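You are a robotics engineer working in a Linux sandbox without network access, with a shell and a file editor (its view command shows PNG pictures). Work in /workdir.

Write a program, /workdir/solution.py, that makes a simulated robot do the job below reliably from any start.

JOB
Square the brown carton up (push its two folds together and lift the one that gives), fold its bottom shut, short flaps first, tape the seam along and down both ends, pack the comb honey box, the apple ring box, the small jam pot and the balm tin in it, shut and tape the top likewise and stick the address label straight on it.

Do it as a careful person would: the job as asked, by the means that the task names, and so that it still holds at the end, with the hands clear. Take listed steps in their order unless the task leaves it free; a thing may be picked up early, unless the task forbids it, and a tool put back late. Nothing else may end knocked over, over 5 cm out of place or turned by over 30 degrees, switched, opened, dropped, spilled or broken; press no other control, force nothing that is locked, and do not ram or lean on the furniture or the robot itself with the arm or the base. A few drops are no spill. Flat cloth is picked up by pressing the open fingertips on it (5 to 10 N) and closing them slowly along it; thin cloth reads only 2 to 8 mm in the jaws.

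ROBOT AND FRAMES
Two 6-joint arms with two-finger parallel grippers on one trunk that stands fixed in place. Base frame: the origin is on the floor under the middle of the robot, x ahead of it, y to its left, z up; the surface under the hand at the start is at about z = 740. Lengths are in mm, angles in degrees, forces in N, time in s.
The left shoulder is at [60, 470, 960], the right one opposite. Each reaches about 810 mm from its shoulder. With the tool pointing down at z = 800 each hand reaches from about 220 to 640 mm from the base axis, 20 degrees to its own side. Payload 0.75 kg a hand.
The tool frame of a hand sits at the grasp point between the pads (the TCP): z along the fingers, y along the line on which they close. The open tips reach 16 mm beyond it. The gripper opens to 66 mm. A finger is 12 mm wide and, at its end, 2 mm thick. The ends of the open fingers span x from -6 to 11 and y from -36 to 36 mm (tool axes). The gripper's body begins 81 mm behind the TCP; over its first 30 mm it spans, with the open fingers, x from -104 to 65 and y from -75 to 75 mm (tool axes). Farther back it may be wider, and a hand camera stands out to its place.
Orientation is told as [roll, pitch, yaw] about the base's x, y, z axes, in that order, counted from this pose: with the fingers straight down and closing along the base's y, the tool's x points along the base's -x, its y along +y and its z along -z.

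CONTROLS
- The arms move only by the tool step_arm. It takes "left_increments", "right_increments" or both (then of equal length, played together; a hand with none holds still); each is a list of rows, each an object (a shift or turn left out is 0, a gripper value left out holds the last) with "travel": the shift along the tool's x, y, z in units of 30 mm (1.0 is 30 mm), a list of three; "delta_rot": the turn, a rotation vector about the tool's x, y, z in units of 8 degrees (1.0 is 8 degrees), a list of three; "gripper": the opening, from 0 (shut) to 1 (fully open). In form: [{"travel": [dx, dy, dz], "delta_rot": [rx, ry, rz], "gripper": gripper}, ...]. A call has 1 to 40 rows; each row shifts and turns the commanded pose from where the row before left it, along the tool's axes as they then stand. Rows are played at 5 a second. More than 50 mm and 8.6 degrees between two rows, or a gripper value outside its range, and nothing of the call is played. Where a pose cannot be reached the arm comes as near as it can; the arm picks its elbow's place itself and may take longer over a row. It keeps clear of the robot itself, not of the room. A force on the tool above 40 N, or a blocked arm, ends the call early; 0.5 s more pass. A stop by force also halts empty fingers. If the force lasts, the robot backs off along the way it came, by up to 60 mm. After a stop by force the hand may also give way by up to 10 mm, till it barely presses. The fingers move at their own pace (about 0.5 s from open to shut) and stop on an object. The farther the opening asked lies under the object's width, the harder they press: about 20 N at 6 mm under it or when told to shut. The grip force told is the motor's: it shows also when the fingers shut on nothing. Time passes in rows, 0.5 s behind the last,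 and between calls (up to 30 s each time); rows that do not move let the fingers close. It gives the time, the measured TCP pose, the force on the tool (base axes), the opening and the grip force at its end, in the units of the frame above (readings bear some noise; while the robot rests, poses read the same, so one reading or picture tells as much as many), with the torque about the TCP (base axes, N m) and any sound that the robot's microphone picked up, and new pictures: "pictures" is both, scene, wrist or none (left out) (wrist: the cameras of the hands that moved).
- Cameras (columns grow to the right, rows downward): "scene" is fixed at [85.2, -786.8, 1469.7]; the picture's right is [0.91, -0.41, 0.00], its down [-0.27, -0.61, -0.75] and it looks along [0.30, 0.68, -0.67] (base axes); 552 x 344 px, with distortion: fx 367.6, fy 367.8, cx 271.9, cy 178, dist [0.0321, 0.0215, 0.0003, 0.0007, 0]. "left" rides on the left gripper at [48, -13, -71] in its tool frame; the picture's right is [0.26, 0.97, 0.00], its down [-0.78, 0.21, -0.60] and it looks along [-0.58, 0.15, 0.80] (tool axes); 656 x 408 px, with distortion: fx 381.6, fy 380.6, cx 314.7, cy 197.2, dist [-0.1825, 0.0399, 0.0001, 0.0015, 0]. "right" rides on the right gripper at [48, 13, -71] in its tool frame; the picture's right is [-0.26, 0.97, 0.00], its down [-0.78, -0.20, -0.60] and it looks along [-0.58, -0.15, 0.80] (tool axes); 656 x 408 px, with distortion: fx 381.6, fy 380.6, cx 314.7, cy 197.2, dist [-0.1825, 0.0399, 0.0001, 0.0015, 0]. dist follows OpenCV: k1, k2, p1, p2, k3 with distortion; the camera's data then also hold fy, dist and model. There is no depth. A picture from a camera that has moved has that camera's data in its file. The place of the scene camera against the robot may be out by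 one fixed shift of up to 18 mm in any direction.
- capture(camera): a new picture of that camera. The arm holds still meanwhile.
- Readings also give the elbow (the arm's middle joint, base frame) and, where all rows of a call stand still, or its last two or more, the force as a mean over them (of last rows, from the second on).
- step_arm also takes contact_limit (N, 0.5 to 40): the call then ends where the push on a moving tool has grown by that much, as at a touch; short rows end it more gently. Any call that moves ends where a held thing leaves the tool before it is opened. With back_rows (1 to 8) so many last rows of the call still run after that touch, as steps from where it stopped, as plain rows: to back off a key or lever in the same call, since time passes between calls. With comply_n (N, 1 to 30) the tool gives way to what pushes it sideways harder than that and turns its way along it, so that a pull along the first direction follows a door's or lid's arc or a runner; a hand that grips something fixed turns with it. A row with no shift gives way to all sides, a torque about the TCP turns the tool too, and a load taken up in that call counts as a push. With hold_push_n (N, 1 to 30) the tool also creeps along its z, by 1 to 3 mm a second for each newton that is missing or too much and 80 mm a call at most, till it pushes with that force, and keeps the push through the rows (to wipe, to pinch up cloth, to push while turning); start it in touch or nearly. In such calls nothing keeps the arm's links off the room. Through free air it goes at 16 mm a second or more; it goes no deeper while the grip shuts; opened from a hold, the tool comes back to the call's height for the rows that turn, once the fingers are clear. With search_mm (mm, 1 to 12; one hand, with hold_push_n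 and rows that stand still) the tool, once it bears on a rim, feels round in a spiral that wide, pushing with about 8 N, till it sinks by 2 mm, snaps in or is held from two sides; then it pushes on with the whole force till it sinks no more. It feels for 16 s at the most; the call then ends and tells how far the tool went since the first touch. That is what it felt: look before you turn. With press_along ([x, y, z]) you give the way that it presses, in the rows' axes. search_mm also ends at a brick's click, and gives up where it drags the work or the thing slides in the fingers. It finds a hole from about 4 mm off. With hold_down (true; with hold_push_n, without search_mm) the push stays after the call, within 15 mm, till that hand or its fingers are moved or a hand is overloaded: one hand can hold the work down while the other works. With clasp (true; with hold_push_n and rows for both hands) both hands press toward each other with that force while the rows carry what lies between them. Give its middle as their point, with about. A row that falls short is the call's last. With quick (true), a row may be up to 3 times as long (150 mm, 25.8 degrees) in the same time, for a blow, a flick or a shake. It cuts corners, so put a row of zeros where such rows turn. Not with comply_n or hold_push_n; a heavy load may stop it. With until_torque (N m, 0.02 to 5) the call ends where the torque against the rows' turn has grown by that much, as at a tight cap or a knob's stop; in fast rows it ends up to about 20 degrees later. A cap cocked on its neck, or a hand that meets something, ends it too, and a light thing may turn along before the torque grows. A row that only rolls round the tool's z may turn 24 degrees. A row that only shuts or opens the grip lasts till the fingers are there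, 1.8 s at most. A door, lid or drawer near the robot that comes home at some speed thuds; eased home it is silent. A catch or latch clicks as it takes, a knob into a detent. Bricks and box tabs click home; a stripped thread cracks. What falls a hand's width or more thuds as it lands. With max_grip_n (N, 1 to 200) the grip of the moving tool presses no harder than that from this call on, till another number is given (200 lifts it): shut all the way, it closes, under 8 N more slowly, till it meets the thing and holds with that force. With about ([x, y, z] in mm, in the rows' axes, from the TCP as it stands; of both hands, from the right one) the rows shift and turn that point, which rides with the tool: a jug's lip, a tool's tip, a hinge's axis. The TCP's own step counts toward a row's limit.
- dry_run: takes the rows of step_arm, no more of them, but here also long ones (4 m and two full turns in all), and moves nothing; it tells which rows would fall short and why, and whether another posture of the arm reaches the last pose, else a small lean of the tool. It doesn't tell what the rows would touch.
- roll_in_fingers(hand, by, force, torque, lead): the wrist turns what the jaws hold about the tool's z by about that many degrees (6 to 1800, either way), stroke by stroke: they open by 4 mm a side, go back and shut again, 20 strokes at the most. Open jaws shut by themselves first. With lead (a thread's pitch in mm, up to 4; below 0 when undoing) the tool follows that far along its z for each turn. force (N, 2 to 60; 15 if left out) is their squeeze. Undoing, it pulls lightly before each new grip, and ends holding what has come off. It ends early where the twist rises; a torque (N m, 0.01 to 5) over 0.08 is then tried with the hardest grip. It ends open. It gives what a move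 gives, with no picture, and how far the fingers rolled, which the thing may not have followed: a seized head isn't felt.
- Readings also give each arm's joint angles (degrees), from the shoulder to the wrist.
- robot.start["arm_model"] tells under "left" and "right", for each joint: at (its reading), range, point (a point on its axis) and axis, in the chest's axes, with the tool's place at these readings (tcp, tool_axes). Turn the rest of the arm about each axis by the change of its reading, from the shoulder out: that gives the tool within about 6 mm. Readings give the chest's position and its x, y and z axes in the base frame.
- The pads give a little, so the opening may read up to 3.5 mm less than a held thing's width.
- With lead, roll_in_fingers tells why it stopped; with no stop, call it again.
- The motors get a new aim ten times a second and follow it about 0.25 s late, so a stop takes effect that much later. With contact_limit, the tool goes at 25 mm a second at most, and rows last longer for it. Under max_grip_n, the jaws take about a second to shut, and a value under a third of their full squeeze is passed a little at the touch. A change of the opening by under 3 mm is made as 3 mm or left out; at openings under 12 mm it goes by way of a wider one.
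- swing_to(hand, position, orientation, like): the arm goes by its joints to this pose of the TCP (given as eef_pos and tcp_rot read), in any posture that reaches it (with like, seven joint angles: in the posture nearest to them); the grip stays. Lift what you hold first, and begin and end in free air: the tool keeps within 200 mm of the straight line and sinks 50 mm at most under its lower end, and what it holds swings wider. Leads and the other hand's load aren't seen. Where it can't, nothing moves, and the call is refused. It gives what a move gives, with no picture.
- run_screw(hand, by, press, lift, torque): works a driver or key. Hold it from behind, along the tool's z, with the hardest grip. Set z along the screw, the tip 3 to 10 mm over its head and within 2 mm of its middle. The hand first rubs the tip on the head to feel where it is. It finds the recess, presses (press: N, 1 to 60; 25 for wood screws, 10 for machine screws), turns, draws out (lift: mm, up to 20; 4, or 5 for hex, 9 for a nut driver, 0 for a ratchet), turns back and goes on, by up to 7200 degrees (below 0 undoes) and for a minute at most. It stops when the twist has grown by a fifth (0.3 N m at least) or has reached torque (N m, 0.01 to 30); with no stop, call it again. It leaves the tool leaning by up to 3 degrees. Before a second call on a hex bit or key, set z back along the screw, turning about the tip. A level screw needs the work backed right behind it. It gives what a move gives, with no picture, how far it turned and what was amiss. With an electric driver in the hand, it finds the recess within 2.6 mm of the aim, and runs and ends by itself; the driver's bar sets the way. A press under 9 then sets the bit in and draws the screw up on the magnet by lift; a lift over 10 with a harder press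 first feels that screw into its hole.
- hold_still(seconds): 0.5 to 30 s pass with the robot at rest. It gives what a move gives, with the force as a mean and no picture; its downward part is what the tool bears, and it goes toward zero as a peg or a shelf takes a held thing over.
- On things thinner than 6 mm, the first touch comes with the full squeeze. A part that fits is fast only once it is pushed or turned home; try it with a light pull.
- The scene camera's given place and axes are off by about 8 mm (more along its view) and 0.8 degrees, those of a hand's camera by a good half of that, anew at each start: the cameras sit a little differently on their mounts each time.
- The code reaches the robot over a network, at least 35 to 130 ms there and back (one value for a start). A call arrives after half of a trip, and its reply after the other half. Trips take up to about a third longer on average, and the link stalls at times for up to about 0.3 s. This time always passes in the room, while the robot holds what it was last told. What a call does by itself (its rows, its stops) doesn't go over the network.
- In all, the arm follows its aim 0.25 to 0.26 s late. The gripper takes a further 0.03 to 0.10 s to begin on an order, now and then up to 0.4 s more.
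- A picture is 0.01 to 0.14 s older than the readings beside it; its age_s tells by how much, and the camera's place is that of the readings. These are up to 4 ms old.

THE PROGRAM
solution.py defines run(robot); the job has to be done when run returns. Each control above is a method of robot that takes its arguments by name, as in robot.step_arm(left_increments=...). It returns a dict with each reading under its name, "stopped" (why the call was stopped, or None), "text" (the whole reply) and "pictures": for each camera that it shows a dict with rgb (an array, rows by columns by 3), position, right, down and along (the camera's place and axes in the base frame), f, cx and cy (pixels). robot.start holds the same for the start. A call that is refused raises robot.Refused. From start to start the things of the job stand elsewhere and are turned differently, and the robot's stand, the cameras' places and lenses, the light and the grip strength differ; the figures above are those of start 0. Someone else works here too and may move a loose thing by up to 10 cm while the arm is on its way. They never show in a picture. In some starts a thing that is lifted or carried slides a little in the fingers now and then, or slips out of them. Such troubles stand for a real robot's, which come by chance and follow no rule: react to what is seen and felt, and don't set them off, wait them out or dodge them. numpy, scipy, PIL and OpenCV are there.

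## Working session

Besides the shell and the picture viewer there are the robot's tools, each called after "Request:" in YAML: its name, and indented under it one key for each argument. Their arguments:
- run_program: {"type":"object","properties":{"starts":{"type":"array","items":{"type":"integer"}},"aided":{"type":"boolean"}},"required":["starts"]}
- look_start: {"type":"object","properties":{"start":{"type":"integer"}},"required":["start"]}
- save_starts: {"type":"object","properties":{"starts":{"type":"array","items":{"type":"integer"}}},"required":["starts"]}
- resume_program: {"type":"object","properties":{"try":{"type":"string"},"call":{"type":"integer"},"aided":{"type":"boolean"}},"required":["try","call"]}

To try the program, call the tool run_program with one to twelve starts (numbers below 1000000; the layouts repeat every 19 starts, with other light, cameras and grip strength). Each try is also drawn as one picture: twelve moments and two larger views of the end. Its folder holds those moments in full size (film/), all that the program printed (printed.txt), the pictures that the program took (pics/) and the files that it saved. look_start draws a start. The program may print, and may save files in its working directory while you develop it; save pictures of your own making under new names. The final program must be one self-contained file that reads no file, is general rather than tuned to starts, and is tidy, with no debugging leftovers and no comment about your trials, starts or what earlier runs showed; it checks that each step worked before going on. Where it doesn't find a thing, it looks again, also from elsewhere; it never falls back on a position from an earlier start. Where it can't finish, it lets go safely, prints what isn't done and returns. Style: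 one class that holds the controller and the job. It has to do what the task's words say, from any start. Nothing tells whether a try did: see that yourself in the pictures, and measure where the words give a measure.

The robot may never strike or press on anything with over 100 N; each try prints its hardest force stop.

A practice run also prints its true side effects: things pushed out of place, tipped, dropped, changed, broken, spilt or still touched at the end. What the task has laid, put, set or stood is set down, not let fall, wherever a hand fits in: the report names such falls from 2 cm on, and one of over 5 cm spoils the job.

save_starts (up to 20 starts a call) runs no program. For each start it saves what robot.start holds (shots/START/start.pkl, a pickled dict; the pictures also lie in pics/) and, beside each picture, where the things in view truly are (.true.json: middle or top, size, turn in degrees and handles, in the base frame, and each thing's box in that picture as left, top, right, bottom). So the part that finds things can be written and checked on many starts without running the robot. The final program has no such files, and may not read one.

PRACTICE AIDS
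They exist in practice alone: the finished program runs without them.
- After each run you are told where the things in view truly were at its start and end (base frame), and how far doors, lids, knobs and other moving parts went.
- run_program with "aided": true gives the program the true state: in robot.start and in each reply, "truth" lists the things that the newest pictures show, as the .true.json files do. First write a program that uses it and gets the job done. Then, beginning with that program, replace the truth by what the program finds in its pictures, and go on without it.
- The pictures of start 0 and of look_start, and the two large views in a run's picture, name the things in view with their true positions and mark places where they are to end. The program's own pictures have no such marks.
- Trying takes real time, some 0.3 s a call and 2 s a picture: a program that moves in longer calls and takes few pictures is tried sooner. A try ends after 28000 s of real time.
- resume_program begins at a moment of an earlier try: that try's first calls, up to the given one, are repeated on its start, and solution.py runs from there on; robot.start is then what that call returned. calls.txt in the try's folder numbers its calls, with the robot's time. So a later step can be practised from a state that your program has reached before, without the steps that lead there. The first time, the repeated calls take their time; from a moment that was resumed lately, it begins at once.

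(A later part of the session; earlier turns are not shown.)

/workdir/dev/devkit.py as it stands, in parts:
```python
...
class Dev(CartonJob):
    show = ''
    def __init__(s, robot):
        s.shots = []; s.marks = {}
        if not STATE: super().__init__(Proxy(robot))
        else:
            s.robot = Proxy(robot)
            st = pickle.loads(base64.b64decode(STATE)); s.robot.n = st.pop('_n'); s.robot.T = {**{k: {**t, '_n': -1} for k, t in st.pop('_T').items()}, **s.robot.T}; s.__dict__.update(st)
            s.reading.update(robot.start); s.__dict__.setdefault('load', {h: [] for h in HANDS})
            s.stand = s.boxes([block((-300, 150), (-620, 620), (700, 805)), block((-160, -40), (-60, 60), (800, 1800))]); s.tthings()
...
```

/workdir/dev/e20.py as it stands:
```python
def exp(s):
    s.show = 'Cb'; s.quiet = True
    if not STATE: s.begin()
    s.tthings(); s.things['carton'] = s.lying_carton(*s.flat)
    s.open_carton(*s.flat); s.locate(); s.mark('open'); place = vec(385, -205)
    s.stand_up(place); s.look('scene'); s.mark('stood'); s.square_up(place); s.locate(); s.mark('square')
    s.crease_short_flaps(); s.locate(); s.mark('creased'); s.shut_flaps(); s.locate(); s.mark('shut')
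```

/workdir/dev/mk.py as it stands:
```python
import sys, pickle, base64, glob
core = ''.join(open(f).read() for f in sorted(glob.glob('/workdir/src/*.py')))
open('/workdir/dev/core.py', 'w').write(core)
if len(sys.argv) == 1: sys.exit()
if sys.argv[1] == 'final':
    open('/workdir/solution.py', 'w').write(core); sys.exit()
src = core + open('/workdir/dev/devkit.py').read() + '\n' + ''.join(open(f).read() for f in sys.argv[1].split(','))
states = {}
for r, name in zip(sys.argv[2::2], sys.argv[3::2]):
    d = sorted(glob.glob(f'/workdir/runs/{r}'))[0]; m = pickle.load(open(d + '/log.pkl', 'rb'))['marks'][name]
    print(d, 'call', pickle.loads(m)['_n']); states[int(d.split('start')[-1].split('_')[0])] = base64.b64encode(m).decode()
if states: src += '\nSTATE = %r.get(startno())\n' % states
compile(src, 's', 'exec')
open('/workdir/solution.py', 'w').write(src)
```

Request:
run_program:
  starts: [10,11,12,13,14,15,16,17,18]
  aided: true

```text
start 10: the program ran to its end; ended at 4 s after 3 calls; force stops 0; side effects: none; picture: runs/036_start10/film.png
truly, at the start (base frame, mm): brown carton middle [446.0, -108.0, 742.0], turned -95.0 degrees; comb honey box middle [247.0, 149.0, 755.0], turned -67.0 degrees; brown carton inside top [401.0, -104.0, 828.0], turned -95.0 degrees; apple ring box middle [388.0, 98.0, 758.0], turned -163.0 degrees; small jam pot middle [265.0, 49.0, 759.0], turned 26.0 degrees; balm tin middle [372.0, 335.0, 753.0], turned 168.0 degrees; address label middle [523.0, 155.0, 815.0], turned -78.0 degrees; brown carton left bottom flap middle [359.0, -64.0, 749.0], turned to 0.0 degrees (shut 90.0, open 0.0); label feeder middle [548.0, 161.0, 777.0], turned -78.0 degrees; brown carton front bottom flap middle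 [352.0, -99.0, 742.0], turned to 0.0 degrees (shut 90.0, open 0.0); brown carton left wall middle [449.0, -73.0, 749.0], turned to 2.0 degrees (shut 90.0, open 0.0); brown carton back bottom flap middle [336.0, -268.0, 752.0], turned to 0.0 degrees (shut 90.0, open 0.0); brown carton right bottom flap middle [336.0, -304.0, 745.0], turned to -0.0 degrees (shut 90.0, open 0.0); brown carton back wall middle [429.0, -277.0, 752.0], turned to 178.0 degrees (shut 90.0, open 0.0); brown carton left top flap middle [538.0, -82.0, 749.0], turned to 0.0 degrees (shut 90.0, open 0.0); brown carton right wall middle [426.0, -312.0, 745.0], turned to 2.0 degrees (shut 90.0, open 0.0)
truly, at the end (base frame, mm): brown carton middle [446.0, -108.0, 742.0], turned -95.0 degrees; comb honey box middle [247.0, 149.0, 755.0], turned -67.0 degrees; apple ring box middle [388.0, 98.0, 758.0], turned -163.0 degrees; small jam pot middle [265.0, 49.0, 759.0], turned 26.0 degrees; balm tin middle [372.0, 335.0, 753.0], turned 168.0 degrees; address label middle [523.0, 155.0, 815.0], turned -78.0 degrees; brown carton back bottom flap middle [336.0, -268.0, 752.0], turned to 0.0 degrees (shut 90.0, open 0.0); brown carton right bottom flap middle [336.0, -304.0, 745.0], turned to -0.0 degrees (shut 90.0, open 0.0); brown carton back wall middle [429.0, -277.0, 752.0], turned to 178.0 degrees (shut 90.0, open 0.0); brown carton right wall middle [426.0, -312.0, 745.0], turned to 2.0 degrees (shut 90.0, open 0.0); label feeder middle [548.0, 161.0, 777.0], turned -78.0 degrees; red tape gun middle [374.0, -497.0, 769.0], turned 5.0 degrees; brown carton back top flap middle [523.0, -286.0, 752.0], turned to 0.0 degrees (shut 90.0, open 0.0); brown carton right top flap middle [516.0, -321.0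, 745.0], turned to -0.0 degrees (shut 90.0, open 0.0); brown carton front bottom flap middle [352.0, -99.0, 742.0], turned to 0.0 degrees (shut 90.0, open 0.0); brown carton left bottom flap middle [359.0, -64.0, 749.0], turned to 0.0 degrees (shut 90.0, open 0.0)
truly, parts that move: brown carton left bottom flap turns from 90 (shut) to 0 (open) degrees: 0 at the start, 0 to 0 on the way, 0 at the end; brown carton front bottom flap turns from 90 (shut) to 0 (open) degrees: 0 at the start, 0 to 0 on the way, 0 at the end; brown carton left wall turns from 90 (shut) to 0 (open) degrees: 2 at the start, 2 to 2 on the way, 2 at the end; brown carton back bottom flap turns from 90 (shut) to 0 (open) degrees: 0 at the start, 0 to 0 on the way, 0 at the end; brown carton right bottom flap turns from 90 (shut) to 0 (open) degrees: -0 at the start, -0 to -0 on the way, -0 at the end; brown carton back wall turns from 90 (shut) to 0 (open) degrees: 178 at the start, 178 to 178 on the way, 178 at the end; brown carton left top flap turns from 90 (shut) to 0 (open) degrees: 0 at the start, 0 to 0 on the way, 0 at the end; brown carton right wall turns from 90 (shut) to 0 (open) degrees: 2 at the start, 2 to 2 on the way, 2 at the end

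start 11: the program ran to its end; ended at 4 s after 3 calls; force stops 0; side effects: none; picture: runs/036_start11/film.png
truly, at the start (base frame, mm): brown carton middle [331.0, -119.0, 742.0], turned -93.0 degrees; comb honey box middle [267.0, 84.0, 755.0], turned -123.0 degrees; brown carton inside top [287.0, -116.0, 828.0], turned -93.0 degrees; apple ring box middle [427.0, 95.0, 758.0], turned -17.0 degrees; small jam pot middle [333.0, 320.0, 759.0], turned 168.0 degrees; balm tin middle [305.0, 187.0, 753.0], turned 92.0 degrees; address label middle [467.0, 247.0, 815.0], turned -83.0 degrees; brown carton left wall middle [333.0, -84.0, 749.0], turned to 2.0 degrees (shut 90.0, open 0.0); brown carton left top flap middle [423.0, -89.0, 749.0], turned to 0.0 degrees (shut 90.0, open 0.0); brown carton left bottom flap middle [243.0, -79.0, 749.0], turned to 0.0 degrees (shut 90.0, open 0.0); brown carton front top flap middle [425.0, -124.0, 742.0], turned to 0.0 degrees (shut 90.0, open 0.0); brown carton front bottom flap middle [238.0, -114.0, 742.0], turned to 0.0 degrees (shut 90.0, open 0.0); brown carton back wall middle [322.0, -288.0, 752.0], turned to 178.0 degrees (shut 90.0, open 0.0); brown carton back top flap middle [416.0, -294.0, 752.0], turned to 0.0 degrees (shut 90.0, open 0.0); brown carton back bottom flap middle [229.0, -283.0, 752.0], turned to 0.0 degrees (shut 90.0, open 0.0); label feeder middle [493.0, 250.0, 777.0], turned -83.0 degrees
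truly, at the end (base frame, mm): brown carton middle [331.0, -119.0, 742.0], turned -93.0 degrees; comb honey box middle [267.0, 84.0, 755.0], turned -123.0 degrees; brown carton inside top [287.0, -116.0, 828.0], turned -93.0 degrees; apple ring box middle [427.0, 95.0, 758.0], turned -17.0 degrees; small jam pot middle [333.0, 320.0, 759.0], turned 168.0 degrees; balm tin middle [305.0, 187.0, 753.0], turned 92.0 degrees; address label middle [467.0, 247.0, 815.0], turned -83.0 degrees; brown carton back wall middle [322.0, -288.0, 752.0], turned to 178.0 degrees (shut 90.0, open 0.0); label feeder middle [493.0, 250.0, 777.0], turned -83.0 degrees; brown carton back top flap middle [416.0, -294.0, 752.0], turned to 0.0 degrees (shut 90.0, open 0.0); brown carton back bottom flap middle [229.0, -283.0, 752.0], turned to 0.0 degrees (shut 90.0, open 0.0); red tape gun middle [380.0, -512.0, 769.0], turned -6.0 degrees; brown carton front top flap middle [425.0, -124.0, 742.0], turned to 0.0 degrees (shut 90.0, open 0.0); brown carton left wall middle [333.0, -84.0, 749.0], turned to 2.0 degrees (shut 90.0, open 0.0); brown carton left top flap middle [423.0, -89.0, 749.0], turned to 0.0 degrees (shut 90.0, open 0.0); brown carton front bottom flap middle [238.0, -114.0, 742.0], turned to 0.0 degrees (shut 90.0, open 0.0)
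truly, parts that move: brown carton left wall turns from 90 (shut) to 0 (open) degrees: 2 at the start, 2 to 2 on the way, 2 at the end; brown carton left top flap turns from 90 (shut) to 0 (open) degrees: 0 at the start, 0 to 0 on the way, 0 at the end; brown carton left bottom flap turns from 90 (shut) to 0 (open) degrees: 0 at the start, 0 to 0 on the way, 0 at the end; brown carton front top flap turns from 90 (shut) to 0 (open) degrees: 0 at the start, 0 to 0 on the way, 0 at the end; brown carton front bottom flap turns from 90 (shut) to 0 (open) degrees: 0 at the start, 0 to 0 on the way, 0 at the end; brown carton back wall turns from 90 (shut) to 0 (open) degrees: 178 at the start, 178 to 178 on the way, 178 at the end; brown carton back top flap turns from 90 (shut) to 0 (open) degrees: 0 at the start, 0 to 0 on the way, 0 at the end; brown carton back bottom flap turns from 90 (shut) to 0 (open) degrees: 0 at the start, 0 to 0 on the way, 0 at the end

start 12: the program ran to its end; ended at 4 s after 3 calls; force stops 0; side effects: none; picture: runs/036_start12/film.png
truly, at the start (base frame, mm): brown carton middle [303.0, -156.0, 742.0], turned -94.0 degrees; comb honey box middle [311.0, 61.0, 755.0], turned -167.0 degrees; brown carton inside top [259.0, -153.0, 828.0], turned -94.0 degrees; apple ring box middle [408.0, 187.0, 758.0], turned 83.0 degrees; small jam pot middle [246.0, 231.0, 759.0], turned -7.0 degrees; balm tin middle [557.0, 188.0, 753.0], turned 94.0 degrees; address label middle [563.0, 55.0, 815.0], turned -92.0 degrees; brown carton left top flap middle [396.0, -128.0, 749.0], turned to 0.0 degrees (shut 90.0, open 0.0); brown carton front top flap middle [397.0, -163.0, 742.0], turned to 0.0 degrees (shut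 90.0, open 0.0); brown carton left wall middle [306.0, -121.0, 749.0], turned to 2.0 degrees (shut 90.0, open 0.0); brown carton back top flap middle [385.0, -333.0, 752.0], turned to 0.0 degrees (shut 90.0, open 0.0); brown carton back wall middle [291.0, -326.0, 752.0], turned to 178.0 degrees (shut 90.0, open 0.0); brown carton left bottom flap middle [216.0, -115.0, 749.0], turned to 0.0 degrees (shut 90.0, open 0.0); brown carton front bottom flap middle [210.0, -150.0, 742.0], turned to 0.0 degrees (shut 90.0, open 0.0); brown carton back bottom flap middle [198.0, -319.0, 752.0], turned to 0.0 degrees (shut 90.0, open 0.0); leaflet middle [688.0, -284.0, 873.0], turned -105.0 degrees
truly, at the end (base frame, mm): brown carton middle [303.0, -156.0, 742.0], turned -94.0 degrees; comb honey box middle [311.0, 61.0, 755.0], turned -167.0 degrees; brown carton inside top [259.0, -153.0, 828.0], turned -94.0 degrees; apple ring box middle [408.0, 187.0, 758.0], turned 83.0 degrees; small jam pot middle [246.0, 231.0, 759.0], turned -7.0 degrees; balm tin middle [557.0, 188.0, 753.0], turned 94.0 degrees; address label middle [563.0, 55.0, 815.0], turned -92.0 degrees; brown carton back top flap middle [385.0, -333.0, 752.0], turned to 0.0 degrees (shut 90.0, open 0.0); brown carton back wall middle [291.0, -326.0, 752.0], turned to 178.0 degrees (shut 90.0, open 0.0); brown carton back bottom flap middle [198.0, -319.0, 752.0], turned to 0.0 degrees (shut 90.0, open 0.0); brown carton front top flap middle [397.0, -163.0, 742.0], turned to 0.0 degrees (shut 90.0, open 0.0); brown carton left top flap middle [396.0, -128.0, 749.0], turned to 0.0 degrees (shut 90.0, open 0.0); brown carton left wall middle [306.0, -121.0, 749.0], turned to 2.0 degrees (shut 90.0,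 open 0.0); red tape gun middle [360.0, -529.0, 769.0], turned 10.0 degrees; brown carton front bottom flap middle [210.0, -150.0, 742.0], turned to 0.0 degrees (shut 90.0, open 0.0); label feeder middle [589.0, 54.0, 777.0], turned -92.0 degrees
truly, parts that move: brown carton left top flap turns from 90 (shut) to 0 (open) degrees: 0 at the start, 0 to 0 on the way, 0 at the end; brown carton front top flap turns from 90 (shut) to 0 (open) degrees: 0 at the start, 0 to 0 on the way, 0 at the end; brown carton left wall turns from 90 (shut) to 0 (open) degrees: 2 at the start, 2 to 2 on the way, 2 at the end; brown carton back top flap turns from 90 (shut) to 0 (open) degrees: 0 at the start, 0 to 0 on the way, 0 at the end; brown carton back wall turns from 90 (shut) to 0 (open) degrees: 178 at the start, 178 to 178 on the way, 178 at the end; brown carton left bottom flap turns from 90 (shut) to 0 (open) degrees: 0 at the start, 0 to 0 on the way, 0 at the end; brown carton front bottom flap turns from 90 (shut) to 0 (open) degrees: 0 at the start, 0 to 0 on the way, 0 at the end; brown carton back bottom flap turns from 90 (shut) to 0 (open) degrees: 0 at the start, 0 to 0 on the way, 0 at the end

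start 13: the program ran to its end; ended at 5 s after 3 calls; force stops 0; side effects: none; picture: runs/036_start13/film.png
truly, at the start (base frame, mm): brown carton middle [358.0, -45.0, 742.0], turned -90.0 degrees; comb honey box middle [356.0, 192.0, 755.0], turned -37.0 degrees; brown carton inside top [313.0, -45.0, 828.0], turned -90.0 degrees; apple ring box middle [335.0, 368.0, 758.0], turned -105.0 degrees; balm tin middle [489.0, 321.0, 753.0], turned -103.0 degrees; address label middle [503.0, 200.0, 815.0], turned -90.0 degrees; label feeder middle [529.0, 200.0, 777.0], turned -90.0 degrees; brown carton left bottom flap middle [268.0, -10.0, 749.0], turned to 0.0 degrees (shut 90.0, open 0.0); brown carton front bottom flap middle [264.0, -45.0, 742.0], turned to 0.0 degrees (shut 90.0, open 0.0); brown carton left wall middle [358.0, -10.0, 749.0], turned to 2.0 degrees (shut 90.0, open 0.0); brown carton left top flap middle [448.0, -10.0, 749.0], turned to 0.0 degrees (shut 90.0, open 0.0); brown carton back bottom flap middle [264.0, -215.0, 752.0], turned to 0.0 degrees (shut 90.0, open 0.0); brown carton front top flap middle [452.0, -45.0, 742.0], turned to 0.0 degrees (shut 90.0, open 0.0); brown carton back wall middle [358.0, -215.0, 752.0], turned to 178.0 degrees (shut 90.0, open 0.0); brown carton back top flap middle [452.0, -215.0, 752.0], turned to 0.0 degrees (shut 90.0, open 0.0)
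truly, at the end (base frame, mm): brown carton middle [358.0, -45.0, 742.0], turned -90.0 degrees; comb honey box middle [356.0, 192.0, 755.0], turned -37.0 degrees; brown carton inside top [313.0, -45.0, 828.0], turned -90.0 degrees; apple ring box middle [335.0, 368.0, 758.0], turned -105.0 degrees; small jam pot middle [264.0, 253.0, 759.0], turned -7.0 degrees; balm tin middle [489.0, 321.0, 753.0], turned -103.0 degrees; address label middle [503.0, 200.0, 815.0], turned -90.0 degrees; brown carton back wall middle [358.0, -215.0, 752.0], turned to 178.0 degrees (shut 90.0, open 0.0); label feeder middle [529.0, 200.0, 777.0], turned -90.0 degrees; brown carton back bottom flap middle [264.0, -215.0, 752.0], turned to 0.0 degrees (shut 90.0, open 0.0); brown carton back top flap middle [452.0, -215.0, 752.0], turned to 0.0 degrees (shut 90.0, open 0.0); red tape gun middle [392.0, -476.0, 769.0], turned 10.0 degrees; brown carton left wall middle [358.0, -10.0, 749.0], turned to 2.0 degrees (shut 90.0, open 0.0); brown carton left top flap middle [448.0, -10.0, 749.0], turned to 0.0 degrees (shut 90.0, open 0.0); brown carton left bottom flap middle [268.0, -10.0, 749.0], turned to 0.0 degrees (shut 90.0, open 0.0); brown carton front top flap middle [452.0, -45.0, 742.0], turned to 0.0 degrees (shut 90.0, open 0.0)
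truly, parts that move: brown carton left bottom flap turns from 90 (shut) to 0 (open) degrees: 0 at the start, 0 to 0 on the way, 0 at the end; brown carton front bottom flap turns from 90 (shut) to 0 (open) degrees: 0 at the start, 0 to 0 on the way, 0 at the end; brown carton left wall turns from 90 (shut) to 0 (open) degrees: 2 at the start, 2 to 2 on the way, 2 at the end; brown carton left top flap turns from 90 (shut) to 0 (open) degrees: 0 at the start, 0 to 0 on the way, 0 at the end; brown carton back bottom flap turns from 90 (shut) to 0 (open) degrees: 0 at the start, 0 to 0 on the way, 0 at the end; brown carton front top flap turns from 90 (shut) to 0 (open) degrees: 0 at the start, 0 to 0 on the way, 0 at the end; brown carton back wall turns from 90 (shut) to 0 (open) degrees: 178 at the start, 178 to 178 on the way, 178 at the end; brown carton back top flap turns from 90 (shut) to 0 (open) degrees: 0 at the start, 0 to 0 on the way, 0 at the end

start 14: the program ran to its end; ended at 4 s after 3 calls; force stops 0; side effects: none; picture: runs/036_start14/film.png
truly, at the start (base frame, mm): comb honey box middle [276.0, 1.0, 755.0], turned -122.0 degrees; brown carton inside top [281.0, -242.0, 828.0], turned -62.0 degrees; apple ring box middle [246.0, 182.0, 758.0], turned 151.0 degrees; small jam pot middle [367.0, 118.0, 759.0], turned -156.0 degrees; balm tin middle [451.0, 234.0, 753.0], turned 2.0 degrees; address label middle [490.0, 75.0, 815.0], turned -86.0 degrees; brown carton back wall middle [399.0, -372.0, 752.0], turned to 178.0 degrees (shut 90.0, open 0.0); brown carton back top flap middle [482.0, -328.0, 752.0], turned to 0.0 degrees (shut 90.0, open 0.0); brown carton right wall middle [416.0, -403.0, 745.0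], turned to 2.0 degrees (shut 90.0, open 0.0); label feeder middle [516.0, 76.0, 777.0], turned -86.0 degrees; brown carton back bottom flap middle [316.0, -415.0, 752.0], turned to 0.0 degrees (shut 90.0, open 0.0); brown carton front top flap middle [404.0, -178.0, 742.0], turned to 0.0 degrees (shut 90.0, open 0.0); brown carton left wall middle [304.0, -190.0, 749.0], turned to 2.0 degrees (shut 90.0, open 0.0); brown carton left top flap middle [384.0, -149.0, 749.0], turned to 0.0 degrees (shut 90.0, open 0.0); brown carton front bottom flap middle [237.0, -265.0, 742.0], turned to 0.0 degrees (shut 90.0, open 0.0); brown carton left bottom flap middle [225.0, -232.0, 749.0], turned to 0.0 degrees (shut 90.0, open 0.0)
truly, at the end (base frame, mm): brown carton middle [321.0, -221.0, 742.0], turned -62.0 degrees; comb honey box middle [276.0, 1.0, 755.0], turned -122.0 degrees; brown carton inside top [281.0, -242.0, 828.0], turned -62.0 degrees; apple ring box middle [246.0, 182.0, 758.0], turned 151.0 degrees; small jam pot middle [367.0, 118.0, 759.0], turned -156.0 degrees; balm tin middle [451.0, 234.0, 753.0], turned 2.0 degrees; address label middle [490.0, 75.0, 815.0], turned -86.0 degrees; brown carton back wall middle [399.0, -372.0, 752.0], turned to 178.0 degrees (shut 90.0, open 0.0); label feeder middle [516.0, 76.0, 777.0], turned -86.0 degrees; brown carton back bottom flap middle [316.0, -415.0, 752.0], turned to 0.0 degrees (shut 90.0, open 0.0); brown carton left wall middle [304.0, -190.0, 749.0], turned to 2.0 degrees (shut 90.0, open 0.0); brown carton back top flap middle [482.0, -328.0, 752.0], turned to 0.0 degrees (shut 90.0, open 0.0); brown carton right wall middle [416.0, -403.0, 745.0], turned to 2.0 degrees (shut 90.0, open 0.0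); brown carton front bottom flap middle [237.0, -265.0, 742.0], turned to 0.0 degrees (shut 90.0, open 0.0); brown carton left bottom flap middle [225.0, -232.0, 749.0], turned to 0.0 degrees (shut 90.0, open 0.0); brown carton front top flap middle [404.0, -178.0, 742.0], turned to 0.0 degrees (shut 90.0, open 0.0)
truly, parts that move: brown carton back wall turns from 90 (shut) to 0 (open) degrees: 178 at the start, 178 to 178 on the way, 178 at the end; brown carton back top flap turns from 90 (shut) to 0 (open) degrees: 0 at the start, 0 to 0 on the way, 0 at the end; brown carton right wall turns from 90 (shut) to 0 (open) degrees: 2 at the start, 2 to 2 on the way, 2 at the end; brown carton back bottom flap turns from 90 (shut) to 0 (open) degrees: 0 at the start, 0 to 0 on the way, 0 at the end; brown carton front top flap turns from 90 (shut) to 0 (open) degrees: 0 at the start, 0 to 0 on the way, 0 at the end; brown carton left wall turns from 90 (shut) to 0 (open) degrees: 2 at the start, 2 to 2 on the way, 2 at the end; brown carton left top flap turns from 90 (shut) to 0 (open) degrees: 0 at the start, 0 to 0 on the way, 0 at the end; brown carton front bottom flap turns from 90 (shut) to 0 (open) degrees: 0 at the start, 0 to 0 on the way, 0 at the end

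start 15: the program ran to its end; ended at 4 s after 3 calls; force stops 0; side effects: none; picture: runs/036_start15/film.png
truly, at the start (base frame, mm): brown carton middle [408.0, -195.0, 742.0], turned -90.0 degrees; comb honey box middle [303.0, 20.0, 755.0], turned -87.0 degrees; brown carton inside top [363.0, -195.0, 828.0], turned -90.0 degrees; apple ring box middle [431.0, -2.0, 758.0], turned 57.0 degrees; small jam pot middle [301.0, 192.0, 759.0], turned -91.0 degrees; balm tin middle [433.0, 98.0, 753.0], turned 64.0 degrees; address label middle [553.0, 50.0, 815.0], turned -90.0 degrees; brown carton left wall middle [408.0, -160.0, 749.0], turned to 2.0 degrees (shut 90.0, open 0.0); brown carton front bottom flap middle [314.0, -195.0, 742.0], turned to 0.0 degrees (shut 90.0, open 0.0); brown carton left bottom flap middle [318.0, -160.0, 749.0], turned to 0.0 degrees (shut 90.0, open 0.0); brown carton back wall middle [408.0, -365.0, 752.0], turned to 178.0 degrees (shut 90.0, open 0.0); brown carton back bottom flap middle [314.0, -365.0, 752.0], turned to 0.0 degrees (shut 90.0, open 0.0); brown carton left top flap middle [498.0, -160.0, 749.0], turned to 0.0 degrees (shut 90.0, open 0.0); brown carton front top flap middle [502.0, -195.0, 742.0], turned to 0.0 degrees (shut 90.0, open 0.0); brown carton right wall middle [408.0, -400.0, 745.0], turned to 2.0 degrees (shut 90.0, open 0.0); brown carton right bottom flap middle [318.0, -400.0, 745.0], turned to -0.0 degrees (shut 90.0, open 0.0)
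truly, at the end (base frame, mm): brown carton middle [408.0, -195.0, 742.0], turned -90.0 degrees; comb honey box middle [303.0, 20.0, 755.0], turned -87.0 degrees; brown carton inside top [363.0, -195.0, 828.0], turned -90.0 degrees; apple ring box middle [431.0, -2.0, 758.0], turned 57.0 degrees; small jam pot middle [301.0, 192.0, 759.0], turned -91.0 degrees; balm tin middle [433.0, 98.0, 753.0], turned 64.0 degrees; address label middle [553.0, 50.0, 815.0], turned -90.0 degrees; brown carton back bottom flap middle [314.0, -365.0, 752.0], turned to 0.0 degrees (shut 90.0, open 0.0); brown carton back wall middle [408.0, -365.0, 752.0], turned to 178.0 degrees (shut 90.0, open 0.0); brown carton right bottom flap middle [318.0, -400.0, 745.0], turned to -0.0 degrees (shut 90.0, open 0.0); brown carton front bottom flap middle [314.0, -195.0, 742.0], turned to 0.0 degrees (shut 90.0, open 0.0); brown carton right wall middle [408.0, -400.0, 745.0], turned to 2.0 degrees (shut 90.0, open 0.0); brown carton left bottom flap middle [318.0, -160.0, 749.0], turned to 0.0 degrees (shut 90.0, open 0.0); brown carton left wall middle [408.0, -160.0, 749.0], turned to 2.0 degrees (shut 90.0, open 0.0); brown carton back top flap middle [502.0, -365.0, 752.0], turned to 0.0 degrees (shut 90.0, open 0.0); brown carton right top flap middle [498.0, -400.0, 745.0], turned to -0.0 degrees (shut 90.0, open 0.0)
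truly, parts that move: brown carton left wall turns from 90 (shut) to 0 (open) degrees: 2 at the start, 2 to 2 on the way, 2 at the end; brown carton front bottom flap turns from 90 (shut) to 0 (open) degrees: 0 at the start, 0 to 0 on the way, 0 at the end; brown carton left bottom flap turns from 90 (shut) to 0 (open) degrees: 0 at the start, 0 to 0 on the way, 0 at the end; brown carton back wall turns from 90 (shut) to 0 (open) degrees: 178 at the start, 178 to 178 on the way, 178 at the end; brown carton back bottom flap turns from 90 (shut) to 0 (open) degrees: 0 at the start, 0 to 0 on the way, 0 at the end; brown carton left top flap turns from 90 (shut) to 0 (open) degrees: 0 at the start, 0 to 0 on the way, 0 at the end; brown carton front top flap turns from 90 (shut) to 0 (open) degrees: 0 at the start, 0 to 0 on the way, 0 at the end; brown carton right wall turns from 90 (shut) to 0 (open) degrees: 2 at the start, 2 to 2 on the way, 2 at the end

start 16: the program ran to its end; ended at 4 s after 3 calls; force stops 0; side effects: none; picture: runs/036_start16/film.png
truly, at the start (base frame, mm): brown carton middle [313.0, -171.0, 742.0], turned -65.0 degrees; comb honey box middle [233.0, 55.0, 755.0], turned -85.0 degrees; brown carton inside top [272.0, -190.0, 828.0], turned -65.0 degrees; apple ring box middle [361.0, 55.0, 758.0], turned -58.0 degrees; small jam pot middle [253.0, 255.0, 759.0], turned -74.0 degrees; balm tin middle [235.0, 157.0, 753.0], turned 151.0 degrees; address label middle [525.0, 159.0, 815.0], turned -89.0 degrees; brown carton back wall middle [385.0, -324.0, 752.0], turned to 178.0 degrees (shut 90.0, open 0.0); label feeder middle [551.0, 160.0, 777.0], turned -89.0 degrees; brown carton back top flap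 middle [470.0, -284.0, 752.0], turned to 0.0 degrees (shut 90.0, open 0.0); brown carton back bottom flap middle [300.0, -364.0, 752.0], turned to 0.0 degrees (shut 90.0, open 0.0); brown carton left wall middle [298.0, -139.0, 749.0], turned to 2.0 degrees (shut 90.0, open 0.0); brown carton left top flap middle [379.0, -101.0, 749.0], turned to 0.0 degrees (shut 90.0, open 0.0); brown carton front top flap middle [398.0, -131.0, 742.0], turned to 0.0 degrees (shut 90.0, open 0.0); brown carton left bottom flap middle [216.0, -177.0, 749.0], turned to 0.0 degrees (shut 90.0, open 0.0); leaflet middle [658.0, -254.0, 873.0], turned -92.0 degrees
truly, at the end (base frame, mm): brown carton middle [313.0, -171.0, 742.0], turned -65.0 degrees; comb honey box middle [233.0, 55.0, 755.0], turned -85.0 degrees; brown carton inside top [272.0, -190.0, 828.0], turned -65.0 degrees; apple ring box middle [361.0, 55.0, 758.0], turned -58.0 degrees; small jam pot middle [253.0, 255.0, 759.0], turned -74.0 degrees; balm tin middle [235.0, 157.0, 753.0], turned 151.0 degrees; address label middle [525.0, 159.0, 815.0], turned -89.0 degrees; brown carton back wall middle [385.0, -324.0, 752.0], turned to 178.0 degrees (shut 90.0, open 0.0); brown carton back bottom flap middle [300.0, -364.0, 752.0], turned to 0.0 degrees (shut 90.0, open 0.0); brown carton back top flap middle [470.0, -284.0, 752.0], turned to 0.0 degrees (shut 90.0, open 0.0); label feeder middle [551.0, 160.0, 777.0], turned -89.0 degrees; brown carton front bottom flap middle [228.0, -211.0, 742.0], turned to 0.0 degrees (shut 90.0, open 0.0); brown carton left wall middle [298.0, -139.0, 749.0], turned to 2.0 degrees (shut 90.0, open 0.0); brown carton left bottom flap middle [216.0, -177.0, 749.0], turned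 to 0.0 degrees (shut 90.0, open 0.0); brown carton front top flap middle [398.0, -131.0, 742.0], turned to 0.0 degrees (shut 90.0, open 0.0); brown carton left top flap middle [379.0, -101.0, 749.0], turned to 0.0 degrees (shut 90.0, open 0.0)
truly, parts that move: brown carton back wall turns from 90 (shut) to 0 (open) degrees: 178 at the start, 178 to 178 on the way, 178 at the end; brown carton back top flap turns from 90 (shut) to 0 (open) degrees: 0 at the start, 0 to 0 on the way, 0 at the end; brown carton back bottom flap turns from 90 (shut) to 0 (open) degrees: 0 at the start, 0 to 0 on the way, 0 at the end; brown carton left wall turns from 90 (shut) to 0 (open) degrees: 2 at the start, 2 to 2 on the way, 2 at the end; brown carton left top flap turns from 90 (shut) to 0 (open) degrees: 0 at the start, 0 to 0 on the way, 0 at the end; brown carton front top flap turns from 90 (shut) to 0 (open) degrees: 0 at the start, 0 to 0 on the way, 0 at the end; brown carton left bottom flap turns from 90 (shut) to 0 (open) degrees: 0 at the start, 0 to 0 on the way, 0 at the end; brown carton front bottom flap turns from 90 (shut) to 0 (open) degrees: 0 at the start, 0 to 0 on the way, 0 at the end

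start 17: the program ran to its end; ended at 4 s after 3 calls; force stops 0; side effects: none; picture: runs/036_start17/film.png
truly, at the start (base frame, mm): brown carton middle [316.0, -241.0, 742.0], turned -61.0 degrees; comb honey box middle [268.0, 29.0, 755.0], turned -77.0 degrees; brown carton inside top [277.0, -262.0, 828.0], turned -61.0 degrees; apple ring box middle [372.0, 75.0, 758.0], turned 63.0 degrees; small jam pot middle [285.0, 141.0, 759.0], turned -8.0 degrees; balm tin middle [500.0, 156.0, 753.0], turned -61.0 degrees; address label middle [514.0, 23.0, 815.0], turned -109.0 degrees; brown carton back wall middle [398.0, -390.0, 752.0], turned to 178.0 degrees (shut 90.0, open 0.0); brown carton back top flap middle [480.0, -345.0, 752.0], turned to 0.0 degrees (shut 90.0, open 0.0); brown carton left wall middle [300.0, -210.0, 749.0], turned to 2.0 degrees (shut 90.0, open 0.0); brown carton front top flap middle [399.0, -196.0, 742.0], turned to 0.0 degrees (shut 90.0, open 0.0); brown carton left top flap middle [379.0, -167.0, 749.0], turned to 0.0 degrees (shut 90.0, open 0.0); brown carton back bottom flap middle [315.0, -435.0, 752.0], turned to 0.0 degrees (shut 90.0, open 0.0); brown carton front bottom flap middle [234.0, -286.0, 742.0], turned to 0.0 degrees (shut 90.0, open 0.0); brown carton left bottom flap middle [221.0, -253.0, 749.0], turned to 0.0 degrees (shut 90.0, open 0.0); leaflet middle [704.0, -297.0, 873.0], turned -92.0 degrees
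truly, at the end (base frame, mm): brown carton middle [316.0, -241.0, 742.0], turned -61.0 degrees; comb honey box middle [268.0, 29.0, 755.0], turned -77.0 degrees; brown carton inside top [277.0, -262.0, 828.0], turned -61.0 degrees; apple ring box middle [372.0, 75.0, 758.0], turned 63.0 degrees; small jam pot middle [285.0, 141.0, 759.0], turned -8.0 degrees; balm tin middle [500.0, 156.0, 753.0], turned -61.0 degrees; address label middle [514.0, 23.0, 815.0], turned -109.0 degrees; brown carton back wall middle [398.0, -390.0, 752.0], turned to 178.0 degrees (shut 90.0, open 0.0); brown carton left wall middle [300.0, -210.0, 749.0], turned to 2.0 degrees (shut 90.0, open 0.0); brown carton front top flap middle [399.0, -196.0, 742.0], turned to 0.0 degrees (shut 90.0, open 0.0); brown carton back top flap middle [480.0, -345.0, 752.0], turned to 0.0 degrees (shut 90.0, open 0.0); brown carton left top flap middle [379.0, -167.0, 749.0], turned to 0.0 degrees (shut 90.0, open 0.0); brown carton front bottom flap middle [234.0, -286.0, 742.0], turned to 0.0 degrees (shut 90.0, open 0.0); brown carton back bottom flap middle [315.0, -435.0, 752.0], turned to 0.0 degrees (shut 90.0, open 0.0); brown carton left bottom flap middle [221.0, -253.0, 749.0], turned to 0.0 degrees (shut 90.0, open 0.0); label feeder middle [539.0, 15.0, 777.0], turned -109.0 degrees
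truly, parts that move: brown carton back wall turns from 90 (shut) to 0 (open) degrees: 178 at the start, 178 to 178 on the way, 178 at the end; brown carton back top flap turns from 90 (shut) to 0 (open) degrees: 0 at the start, 0 to 0 on the way, 0 at the end; brown carton left wall turns from 90 (shut) to 0 (open) degrees: 2 at the start, 2 to 2 on the way, 2 at the end; brown carton front top flap turns from 90 (shut) to 0 (open) degrees: 0 at the start, 0 to 0 on the way, 0 at the end; brown carton left top flap turns from 90 (shut) to 0 (open) degrees: 0 at the start, 0 to 0 on the way, 0 at the end; brown carton back bottom flap turns from 90 (shut) to 0 (open) degrees: 0 at the start, 0 to 0 on the way, 0 at the end; brown carton front bottom flap turns from 90 (shut) to 0 (open) degrees: 0 at the start, 0 to 0 on the way, 0 at the end; brown carton left bottom flap turns from 90 (shut) to 0 (open) degrees: 0 at the start, 0 to 0 on the way, 0 at the end

start 18: the program ran to its end; ended at 4 s after 3 calls; force stops 0; side effects: none; picture: runs/036_start18/film.png
truly, at the start (base frame, mm): brown carton middle [358.0, -195.0, 742.0], turned -90.0 degrees; comb honey box middle [299.0, 5.0, 755.0], turned -4.0 degrees; brown carton inside top [313.0, -195.0, 828.0], turned -90.0 degrees; apple ring box middle [407.0, 37.0, 758.0], turned -71.0 degrees; small jam pot middle [415.0, 214.0, 759.0], turned 76.0 degrees; balm tin middle [308.0, 152.0, 753.0], turned 162.0 degrees; address label middle [503.0, 50.0, 815.0], turned -90.0 degrees; label feeder middle [529.0, 50.0, 777.0], turned -90.0 degrees; brown carton left wall middle [358.0, -160.0, 749.0], turned to 2.0 degrees (shut 90.0, open 0.0); brown carton back wall middle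 [358.0, -365.0, 752.0], turned to 178.0 degrees (shut 90.0, open 0.0); brown carton left bottom flap middle [268.0, -160.0, 749.0], turned to 0.0 degrees (shut 90.0, open 0.0); brown carton front bottom flap middle [264.0, -195.0, 742.0], turned to 0.0 degrees (shut 90.0, open 0.0); brown carton back bottom flap middle [264.0, -365.0, 752.0], turned to 0.0 degrees (shut 90.0, open 0.0); brown carton left top flap middle [448.0, -160.0, 749.0], turned to 0.0 degrees (shut 90.0, open 0.0); brown carton front top flap middle [452.0, -195.0, 742.0], turned to 0.0 degrees (shut 90.0, open 0.0); brown carton back top flap middle [452.0, -365.0, 752.0], turned to 0.0 degrees (shut 90.0, open 0.0)
truly, at the end (base frame, mm): brown carton middle [358.0, -195.0, 742.0], turned -90.0 degrees; comb honey box middle [299.0, 5.0, 755.0], turned -4.0 degrees; brown carton inside top [313.0, -195.0, 828.0], turned -90.0 degrees; apple ring box middle [407.0, 37.0, 758.0], turned -71.0 degrees; small jam pot middle [415.0, 214.0, 759.0], turned 76.0 degrees; balm tin middle [308.0, 152.0, 753.0], turned 162.0 degrees; address label middle [503.0, 50.0, 815.0], turned -90.0 degrees; brown carton back wall middle [358.0, -365.0, 752.0], turned to 178.0 degrees (shut 90.0, open 0.0); brown carton back bottom flap middle [264.0, -365.0, 752.0], turned to 0.0 degrees (shut 90.0, open 0.0); brown carton back top flap middle [452.0, -365.0, 752.0], turned to 0.0 degrees (shut 90.0, open 0.0); brown carton left wall middle [358.0, -160.0, 749.0], turned to 2.0 degrees (shut 90.0, open 0.0); label feeder middle [529.0, 50.0, 777.0], turned -90.0 degrees; brown carton front bottom flap middle [264.0, -195.0, 742.0], turned to 0.0 degrees (shut 90.0, open 0.0); brown carton front top flap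 middle [452.0, -195.0, 742.0], turned to 0.0 degrees (shut 90.0, open 0.0); brown carton left bottom flap middle [268.0, -160.0, 749.0], turned to 0.0 degrees (shut 90.0, open 0.0); brown carton left top flap middle [448.0, -160.0, 749.0], turned to 0.0 degrees (shut 90.0, open 0.0)
truly, parts that move: brown carton left wall turns from 90 (shut) to 0 (open) degrees: 2 at the start, 2 to 2 on the way, 2 at the end; brown carton back wall turns from 90 (shut) to 0 (open) degrees: 178 at the start, 178 to 178 on the way, 178 at the end; brown carton left bottom flap turns from 90 (shut) to 0 (open) degrees: 0 at the start, 0 to 0 on the way, 0 at the end; brown carton front bottom flap turns from 90 (shut) to 0 (open) degrees: 0 at the start, 0 to 0 on the way, 0 at the end; brown carton back bottom flap turns from 90 (shut) to 0 (open) degrees: 0 at the start, 0 to 0 on the way, 0 at the end; brown carton left top flap turns from 90 (shut) to 0 (open) degrees: 0 at the start, 0 to 0 on the way, 0 at the end; brown carton front top flap turns from 90 (shut) to 0 (open) degrees: 0 at the start, 0 to 0 on the way, 0 at the end; brown carton back top flap turns from 90 (shut) to 0 (open) degrees: 0 at the start, 0 to 0 on the way, 0 at the end
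```

```bash
cd /workdir && cat runs/036_start10/out.txt | tail -20; cat runs/036_start10/printed.txt | tail; cat /tmp/fake_start24/out.txt | head -20
```

```text
ms()}, **options)
           ~~~~~~~~~^^^^^^^^^^^^^^^^^^^^^^^^^^^^^^^^^^^^^^^^^^^^^^^^^^^^^^^^^^^^^^^^^^^^^^^^^^^^^^^^^^^^
  File "solution.py", line 940, in play
    o = ' '.join((o + (s.status() if kw.get('pictures') else '')).replace('.0,', ',').replace('.0]', ']').replace('.0 ', ' ').split()).replace('[ ', '[')
                       ~~~~~~~~^^
  File "solution.py", line 928, in status
    if 'C' in s.show and 'brown carton' in T: t = T['brown carton']; m, R = s.tc()[:2]; o += f"C{m.round().astype(int)} y{np.degrees(np.arctan2(R[1, 0], R[0, 0])):.0f} t{np.degrees(np.arccos(np.abs(R[2]).max())):.0f} W{s.W():.0f} "
                                                                            ~~~~^^
  File "solution.py", line 956, in tc
    top = max(T[n]['_n'] for n in names if n in T); use = [(x.mean(0), s.true(T[n]['centre'])) for n, x in zip(names, so) if n in T and T[n]['_n'] >= top - back]
                                                                       ~~~~~~^^^^^^^^^^^^^^^^
  File "solution.py", line 948, in true
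    def true(s, p): return turn(Z, s.gyaw) @ vec(*p) + s.gauge
                                   ^^^^^^
AttributeError: 'Dev' object has no attribute 'gyaw'

#21 61s L[356 -21 744] e[-3 2 -11] F[-10 4 0] g50 R[363 -429 761] e[2 1 2] F[7 -5 -2] g50 C[360 -231 747] y-90 t0 W2 b[l0 r-0 f0 b0]
#22 65s L[359 -21 763] e[1 -1 8] F[-10 4 0] g50 R[365 -423 827] e[4 1 6] F[7 -5 -2] g50 C[360 -231 747] y-90 t0 W2 b[l0 r-0 f0 b0]
#23 72s L[361 -16 764] e[3 -1 10] F[-10 4 0] g50 R[361 -249 916] e[0 1 -4] F[7 -5 -2] g50 C[360 -231 747] y-90 t0 W2 b[l0 r-0 f0 b0]
#26 77s L[358 70 921] e[0 3 7] F[-10 4 0] g50 R[361 -326 1037] e[0 -1 7] F[7 -5 -2] g50 C[360 -231 747] y-90 t0 W2 b[l0 r-0 f0 b0]
   carton [ 360. -231.  747.] yaw -89.6 sq 2.0 flaps(f r b l) [[0, 0, 0, 0], [0, 0, 0, 0]]
== mark open at call 26
== mark stood at call 33
#39 118s L[265 -2 968] e[-4 1 8] F[-10 4 0] g0 R[436 -98 1057] e[-2 -3 -9] F[7 -5 -2] g40 C[360 -231 747] y-90 t0 W2 b[l0 r-0 f0 b0]
== mark square at call 39
#45 138s L[356 -161 1078] e[0 3 19] F[-10 4 0] g40 R[396 -252 1070] e[-5 -2 11] F[7 -5 -2] g40 C[360 -231 747] y-90 t0 W2 b[l0 r-0 f0 b0]
== mark creased at call 45
#64 181s L[364 -134 897] e[2 2 -15] F[-10 4 0] g28 R[417 -271 1031] e[-4 -1 12] F[7 -5 -2] g0 C[360 -231 747] y-90 t0 W2 b[l0 r-0 f0 b0]
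== mark shut at call 64
```

```bash
cd /workdir && sed -i "s/^    show = ''$/    show = ''; gyaw = 0; gauge = np.zeros(3)/" dev/devkit.py && cd dev && python3 mk.py e20.py && grep -n "gyaw = 0" ../solution.py
```

```text
906:    show = ''; gyaw = 0; gauge = np.zeros(3)
```

Request:
run_program:
  starts: [18,14]
  aided: true

```text
start 18: the program ran to its end; ended at 186 s after 65 calls; force stops 1, the hardest at 40 N; side effects: parcel front bottom is still touched; parcel back bottom is still touched; picture: runs/037_start18/film.png
truly, at the start (base frame, mm): brown carton middle [358.0, -195.0, 742.0], turned -90.0 degrees; comb honey box middle [299.0, 5.0, 755.0], turned -4.0 degrees; brown carton inside top [313.0, -195.0, 828.0], turned -90.0 degrees; apple ring box middle [407.0, 37.0, 758.0], turned -71.0 degrees; small jam pot middle [415.0, 214.0, 759.0], turned 76.0 degrees; balm tin middle [308.0, 152.0, 753.0], turned 162.0 degrees; address label middle [503.0, 50.0, 815.0], turned -90.0 degrees; label feeder middle [529.0, 50.0, 777.0], turned -90.0 degrees; brown carton left wall middle [358.0, -160.0, 749.0], turned to 2.0 degrees (shut 90.0, open 0.0); brown carton back wall middle [358.0, -365.0, 752.0], turned to 178.0 degrees (shut 90.0, open 0.0); brown carton left bottom flap middle [268.0, -160.0, 749.0], turned to 0.0 degrees (shut 90.0, open 0.0); brown carton front bottom flap middle [264.0, -195.0, 742.0], turned to 0.0 degrees (shut 90.0, open 0.0); brown carton back bottom flap middle [264.0, -365.0, 752.0], turned to 0.0 degrees (shut 90.0, open 0.0); brown carton left top flap middle [448.0, -160.0, 749.0], turned to 0.0 degrees (shut 90.0, open 0.0); brown carton front top flap middle [452.0, -195.0,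 742.0], turned to 0.0 degrees (shut 90.0, open 0.0); brown carton back top flap middle [452.0, -365.0, 752.0], turned to 0.0 degrees (shut 90.0, open 0.0)
truly, at the end (base frame, mm): brown carton middle [328.0, -233.0, 876.0], turned -74.0 degrees; comb honey box middle [299.0, 5.0, 755.0], turned -4.0 degrees; brown carton inside top [411.0, -210.0, 921.0], turned -74.0 degrees; apple ring box middle [407.0, 37.0, 758.0], turned -71.0 degrees; balm tin middle [308.0, 152.0, 753.0], turned 162.0 degrees; address label middle [503.0, 50.0, 815.0], turned -90.0 degrees; brown carton left bottom flap middle [391.0, -133.0, 923.0], turned to 90.0 degrees (shut 90.0, open 0.0); brown carton front bottom flap middle [369.0, -222.0, 927.0], turned to 90.3 degrees (shut 90.0, open 0.0); brown carton left wall middle [378.0, -91.0, 876.0], turned to 90.9 degrees (shut 90.0, open 0.0); brown carton right bottom flap middle [431.0, -285.0, 923.0], turned to 90.0 degrees (shut 90.0, open 0.0); brown carton back bottom flap middle [453.0, -196.0, 928.0], turned to 88.1 degrees (shut 90.0, open 0.0); brown carton right wall middle [444.0, -326.0, 876.0], turned to 90.9 degrees (shut 90.0, open 0.0); brown carton left top flap middle [378.0, -91.0, 786.0], turned to -0.0 degrees (shut 90.0, open 0.0); brown carton front top flap middle [324.0, -234.0, 783.0], turned to -4.9 degrees (shut 90.0, open 0.0); label feeder middle [529.0, 50.0, 777.0], turned -90.0 degrees; leaflet middle [737.0, -300.0, 873.0], turned -90.0 degrees
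truly, parts that move: brown carton left wall turns from 90 (shut) to 0 (open) degrees: 2 at the start, 2 to 132.3 on the way, 90.9 at the end; brown carton back wall turns from 90 (shut) to 0 (open) degrees: 178 at the start, 47.7 to 178 on the way, 89.1 at the end; brown carton left bottom flap turns from 90 (shut) to 0 (open) degrees: 0 at the start, 0 to 96 on the way, 90 at the end; brown carton front bottom flap turns from 90 (shut) to 0 (open) degrees: 0 at the start, -0.2 to 90.3 on the way, 90.3 at the end; brown carton back bottom flap turns from 90 (shut) to 0 (open) degrees: 0 at the start, -2.2 to 89.7 on the way, 88.1 at the end; brown carton left top flap turns from 90 (shut) to 0 (open) degrees: 0 at the start, 0 to 0 on the way, -0 at the end; brown carton front top flap turns from 90 (shut) to 0 (open) degrees: 0 at the start, -8 to 4.2 on the way, -4.9 at the end; brown carton back top flap turns from 90 (shut) to 0 (open) degrees: 0 at the start, 0 to 0.1 on the way, 0.1 at the end

start 14: the program ran to its end; ended at 73 s after 33 calls; force stops 0; side effects: none; picture: runs/037_start14/film.png
truly, at the start (base frame, mm): comb honey box middle [276.0, 1.0, 755.0], turned -122.0 degrees; brown carton inside top [281.0, -242.0, 828.0], turned -62.0 degrees; apple ring box middle [246.0, 182.0, 758.0], turned 151.0 degrees; small jam pot middle [367.0, 118.0, 759.0], turned -156.0 degrees; balm tin middle [451.0, 234.0, 753.0], turned 2.0 degrees; address label middle [490.0, 75.0, 815.0], turned -86.0 degrees; brown carton back wall middle [399.0, -372.0, 752.0], turned to 178.0 degrees (shut 90.0, open 0.0); brown carton back top flap middle [482.0, -328.0, 752.0], turned to 0.0 degrees (shut 90.0, open 0.0); brown carton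 right wall middle [416.0, -403.0, 745.0], turned to 2.0 degrees (shut 90.0, open 0.0); label feeder middle [516.0, 76.0, 777.0], turned -86.0 degrees; brown carton back bottom flap middle [316.0, -415.0, 752.0], turned to 0.0 degrees (shut 90.0, open 0.0); brown carton front top flap middle [404.0, -178.0, 742.0], turned to 0.0 degrees (shut 90.0, open 0.0); brown carton left wall middle [304.0, -190.0, 749.0], turned to 2.0 degrees (shut 90.0, open 0.0); brown carton left top flap middle [384.0, -149.0, 749.0], turned to 0.0 degrees (shut 90.0, open 0.0); brown carton front bottom flap middle [237.0, -265.0, 742.0], turned to 0.0 degrees (shut 90.0, open 0.0); brown carton left bottom flap middle [225.0, -232.0, 749.0], turned to 0.0 degrees (shut 90.0, open 0.0)
truly, at the end (base frame, mm): brown carton middle [321.0, -221.0, 742.0], turned -62.0 degrees; comb honey box middle [276.0, 1.0, 755.0], turned -122.0 degrees; brown carton inside top [281.0, -242.0, 828.0], turned -62.0 degrees; apple ring box middle [246.0, 182.0, 758.0], turned 151.0 degrees; small jam pot middle [367.0, 118.0, 759.0], turned -156.0 degrees; red tape gun middle [354.0, -590.0, 769.0], turned 14.0 degrees; brown carton right wall middle [416.0, -403.0, 745.0], turned to 2.0 degrees (shut 90.0, open 0.0); brown carton back wall middle [399.0, -372.0, 752.0], turned to 178.0 degrees (shut 90.0, open 0.0); brown carton left wall middle [304.0, -190.0, 749.0], turned to 2.0 degrees (shut 90.0, open 0.0); brown carton back top flap middle [482.0, -328.0, 752.0], turned to 0.0 degrees (shut 90.0, open 0.0); brown carton back bottom flap middle [316.0, -415.0, 752.0], turned to 0.0 degrees (shut 90.0, open 0.0); brown carton left bottom flap middle [225.0, -232.0, 749.0], turned to 0.0 degrees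 (shut 90.0, open 0.0); brown carton left top flap middle [384.0, -149.0, 749.0], turned to 0.0 degrees (shut 90.0, open 0.0); brown carton front bottom flap middle [237.0, -265.0, 742.0], turned to 0.0 degrees (shut 90.0, open 0.0); brown carton front top flap middle [404.0, -178.0, 742.0], turned to 0.0 degrees (shut 90.0, open 0.0); label feeder middle [516.0, 76.0, 777.0], turned -86.0 degrees
truly, parts that move: brown carton back wall turns from 90 (shut) to 0 (open) degrees: 178 at the start, 178 to 178 on the way, 178 at the end; brown carton back top flap turns from 90 (shut) to 0 (open) degrees: 0 at the start, 0 to 0 on the way, 0 at the end; brown carton right wall turns from 90 (shut) to 0 (open) degrees: 2 at the start, 2 to 2 on the way, 2 at the end; brown carton back bottom flap turns from 90 (shut) to 0 (open) degrees: 0 at the start, 0 to 0 on the way, 0 at the end; brown carton front top flap turns from 90 (shut) to 0 (open) degrees: 0 at the start, 0 to 0 on the way, 0 at the end; brown carton left wall turns from 90 (shut) to 0 (open) degrees: 2 at the start, 2 to 2 on the way, 2 at the end; brown carton left top flap turns from 90 (shut) to 0 (open) degrees: 0 at the start, 0 to 0 on the way, 0 at the end; brown carton front bottom flap turns from 90 (shut) to 0 (open) degrees: 0 at the start, 0 to 0 on the way, 0 at the end
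```

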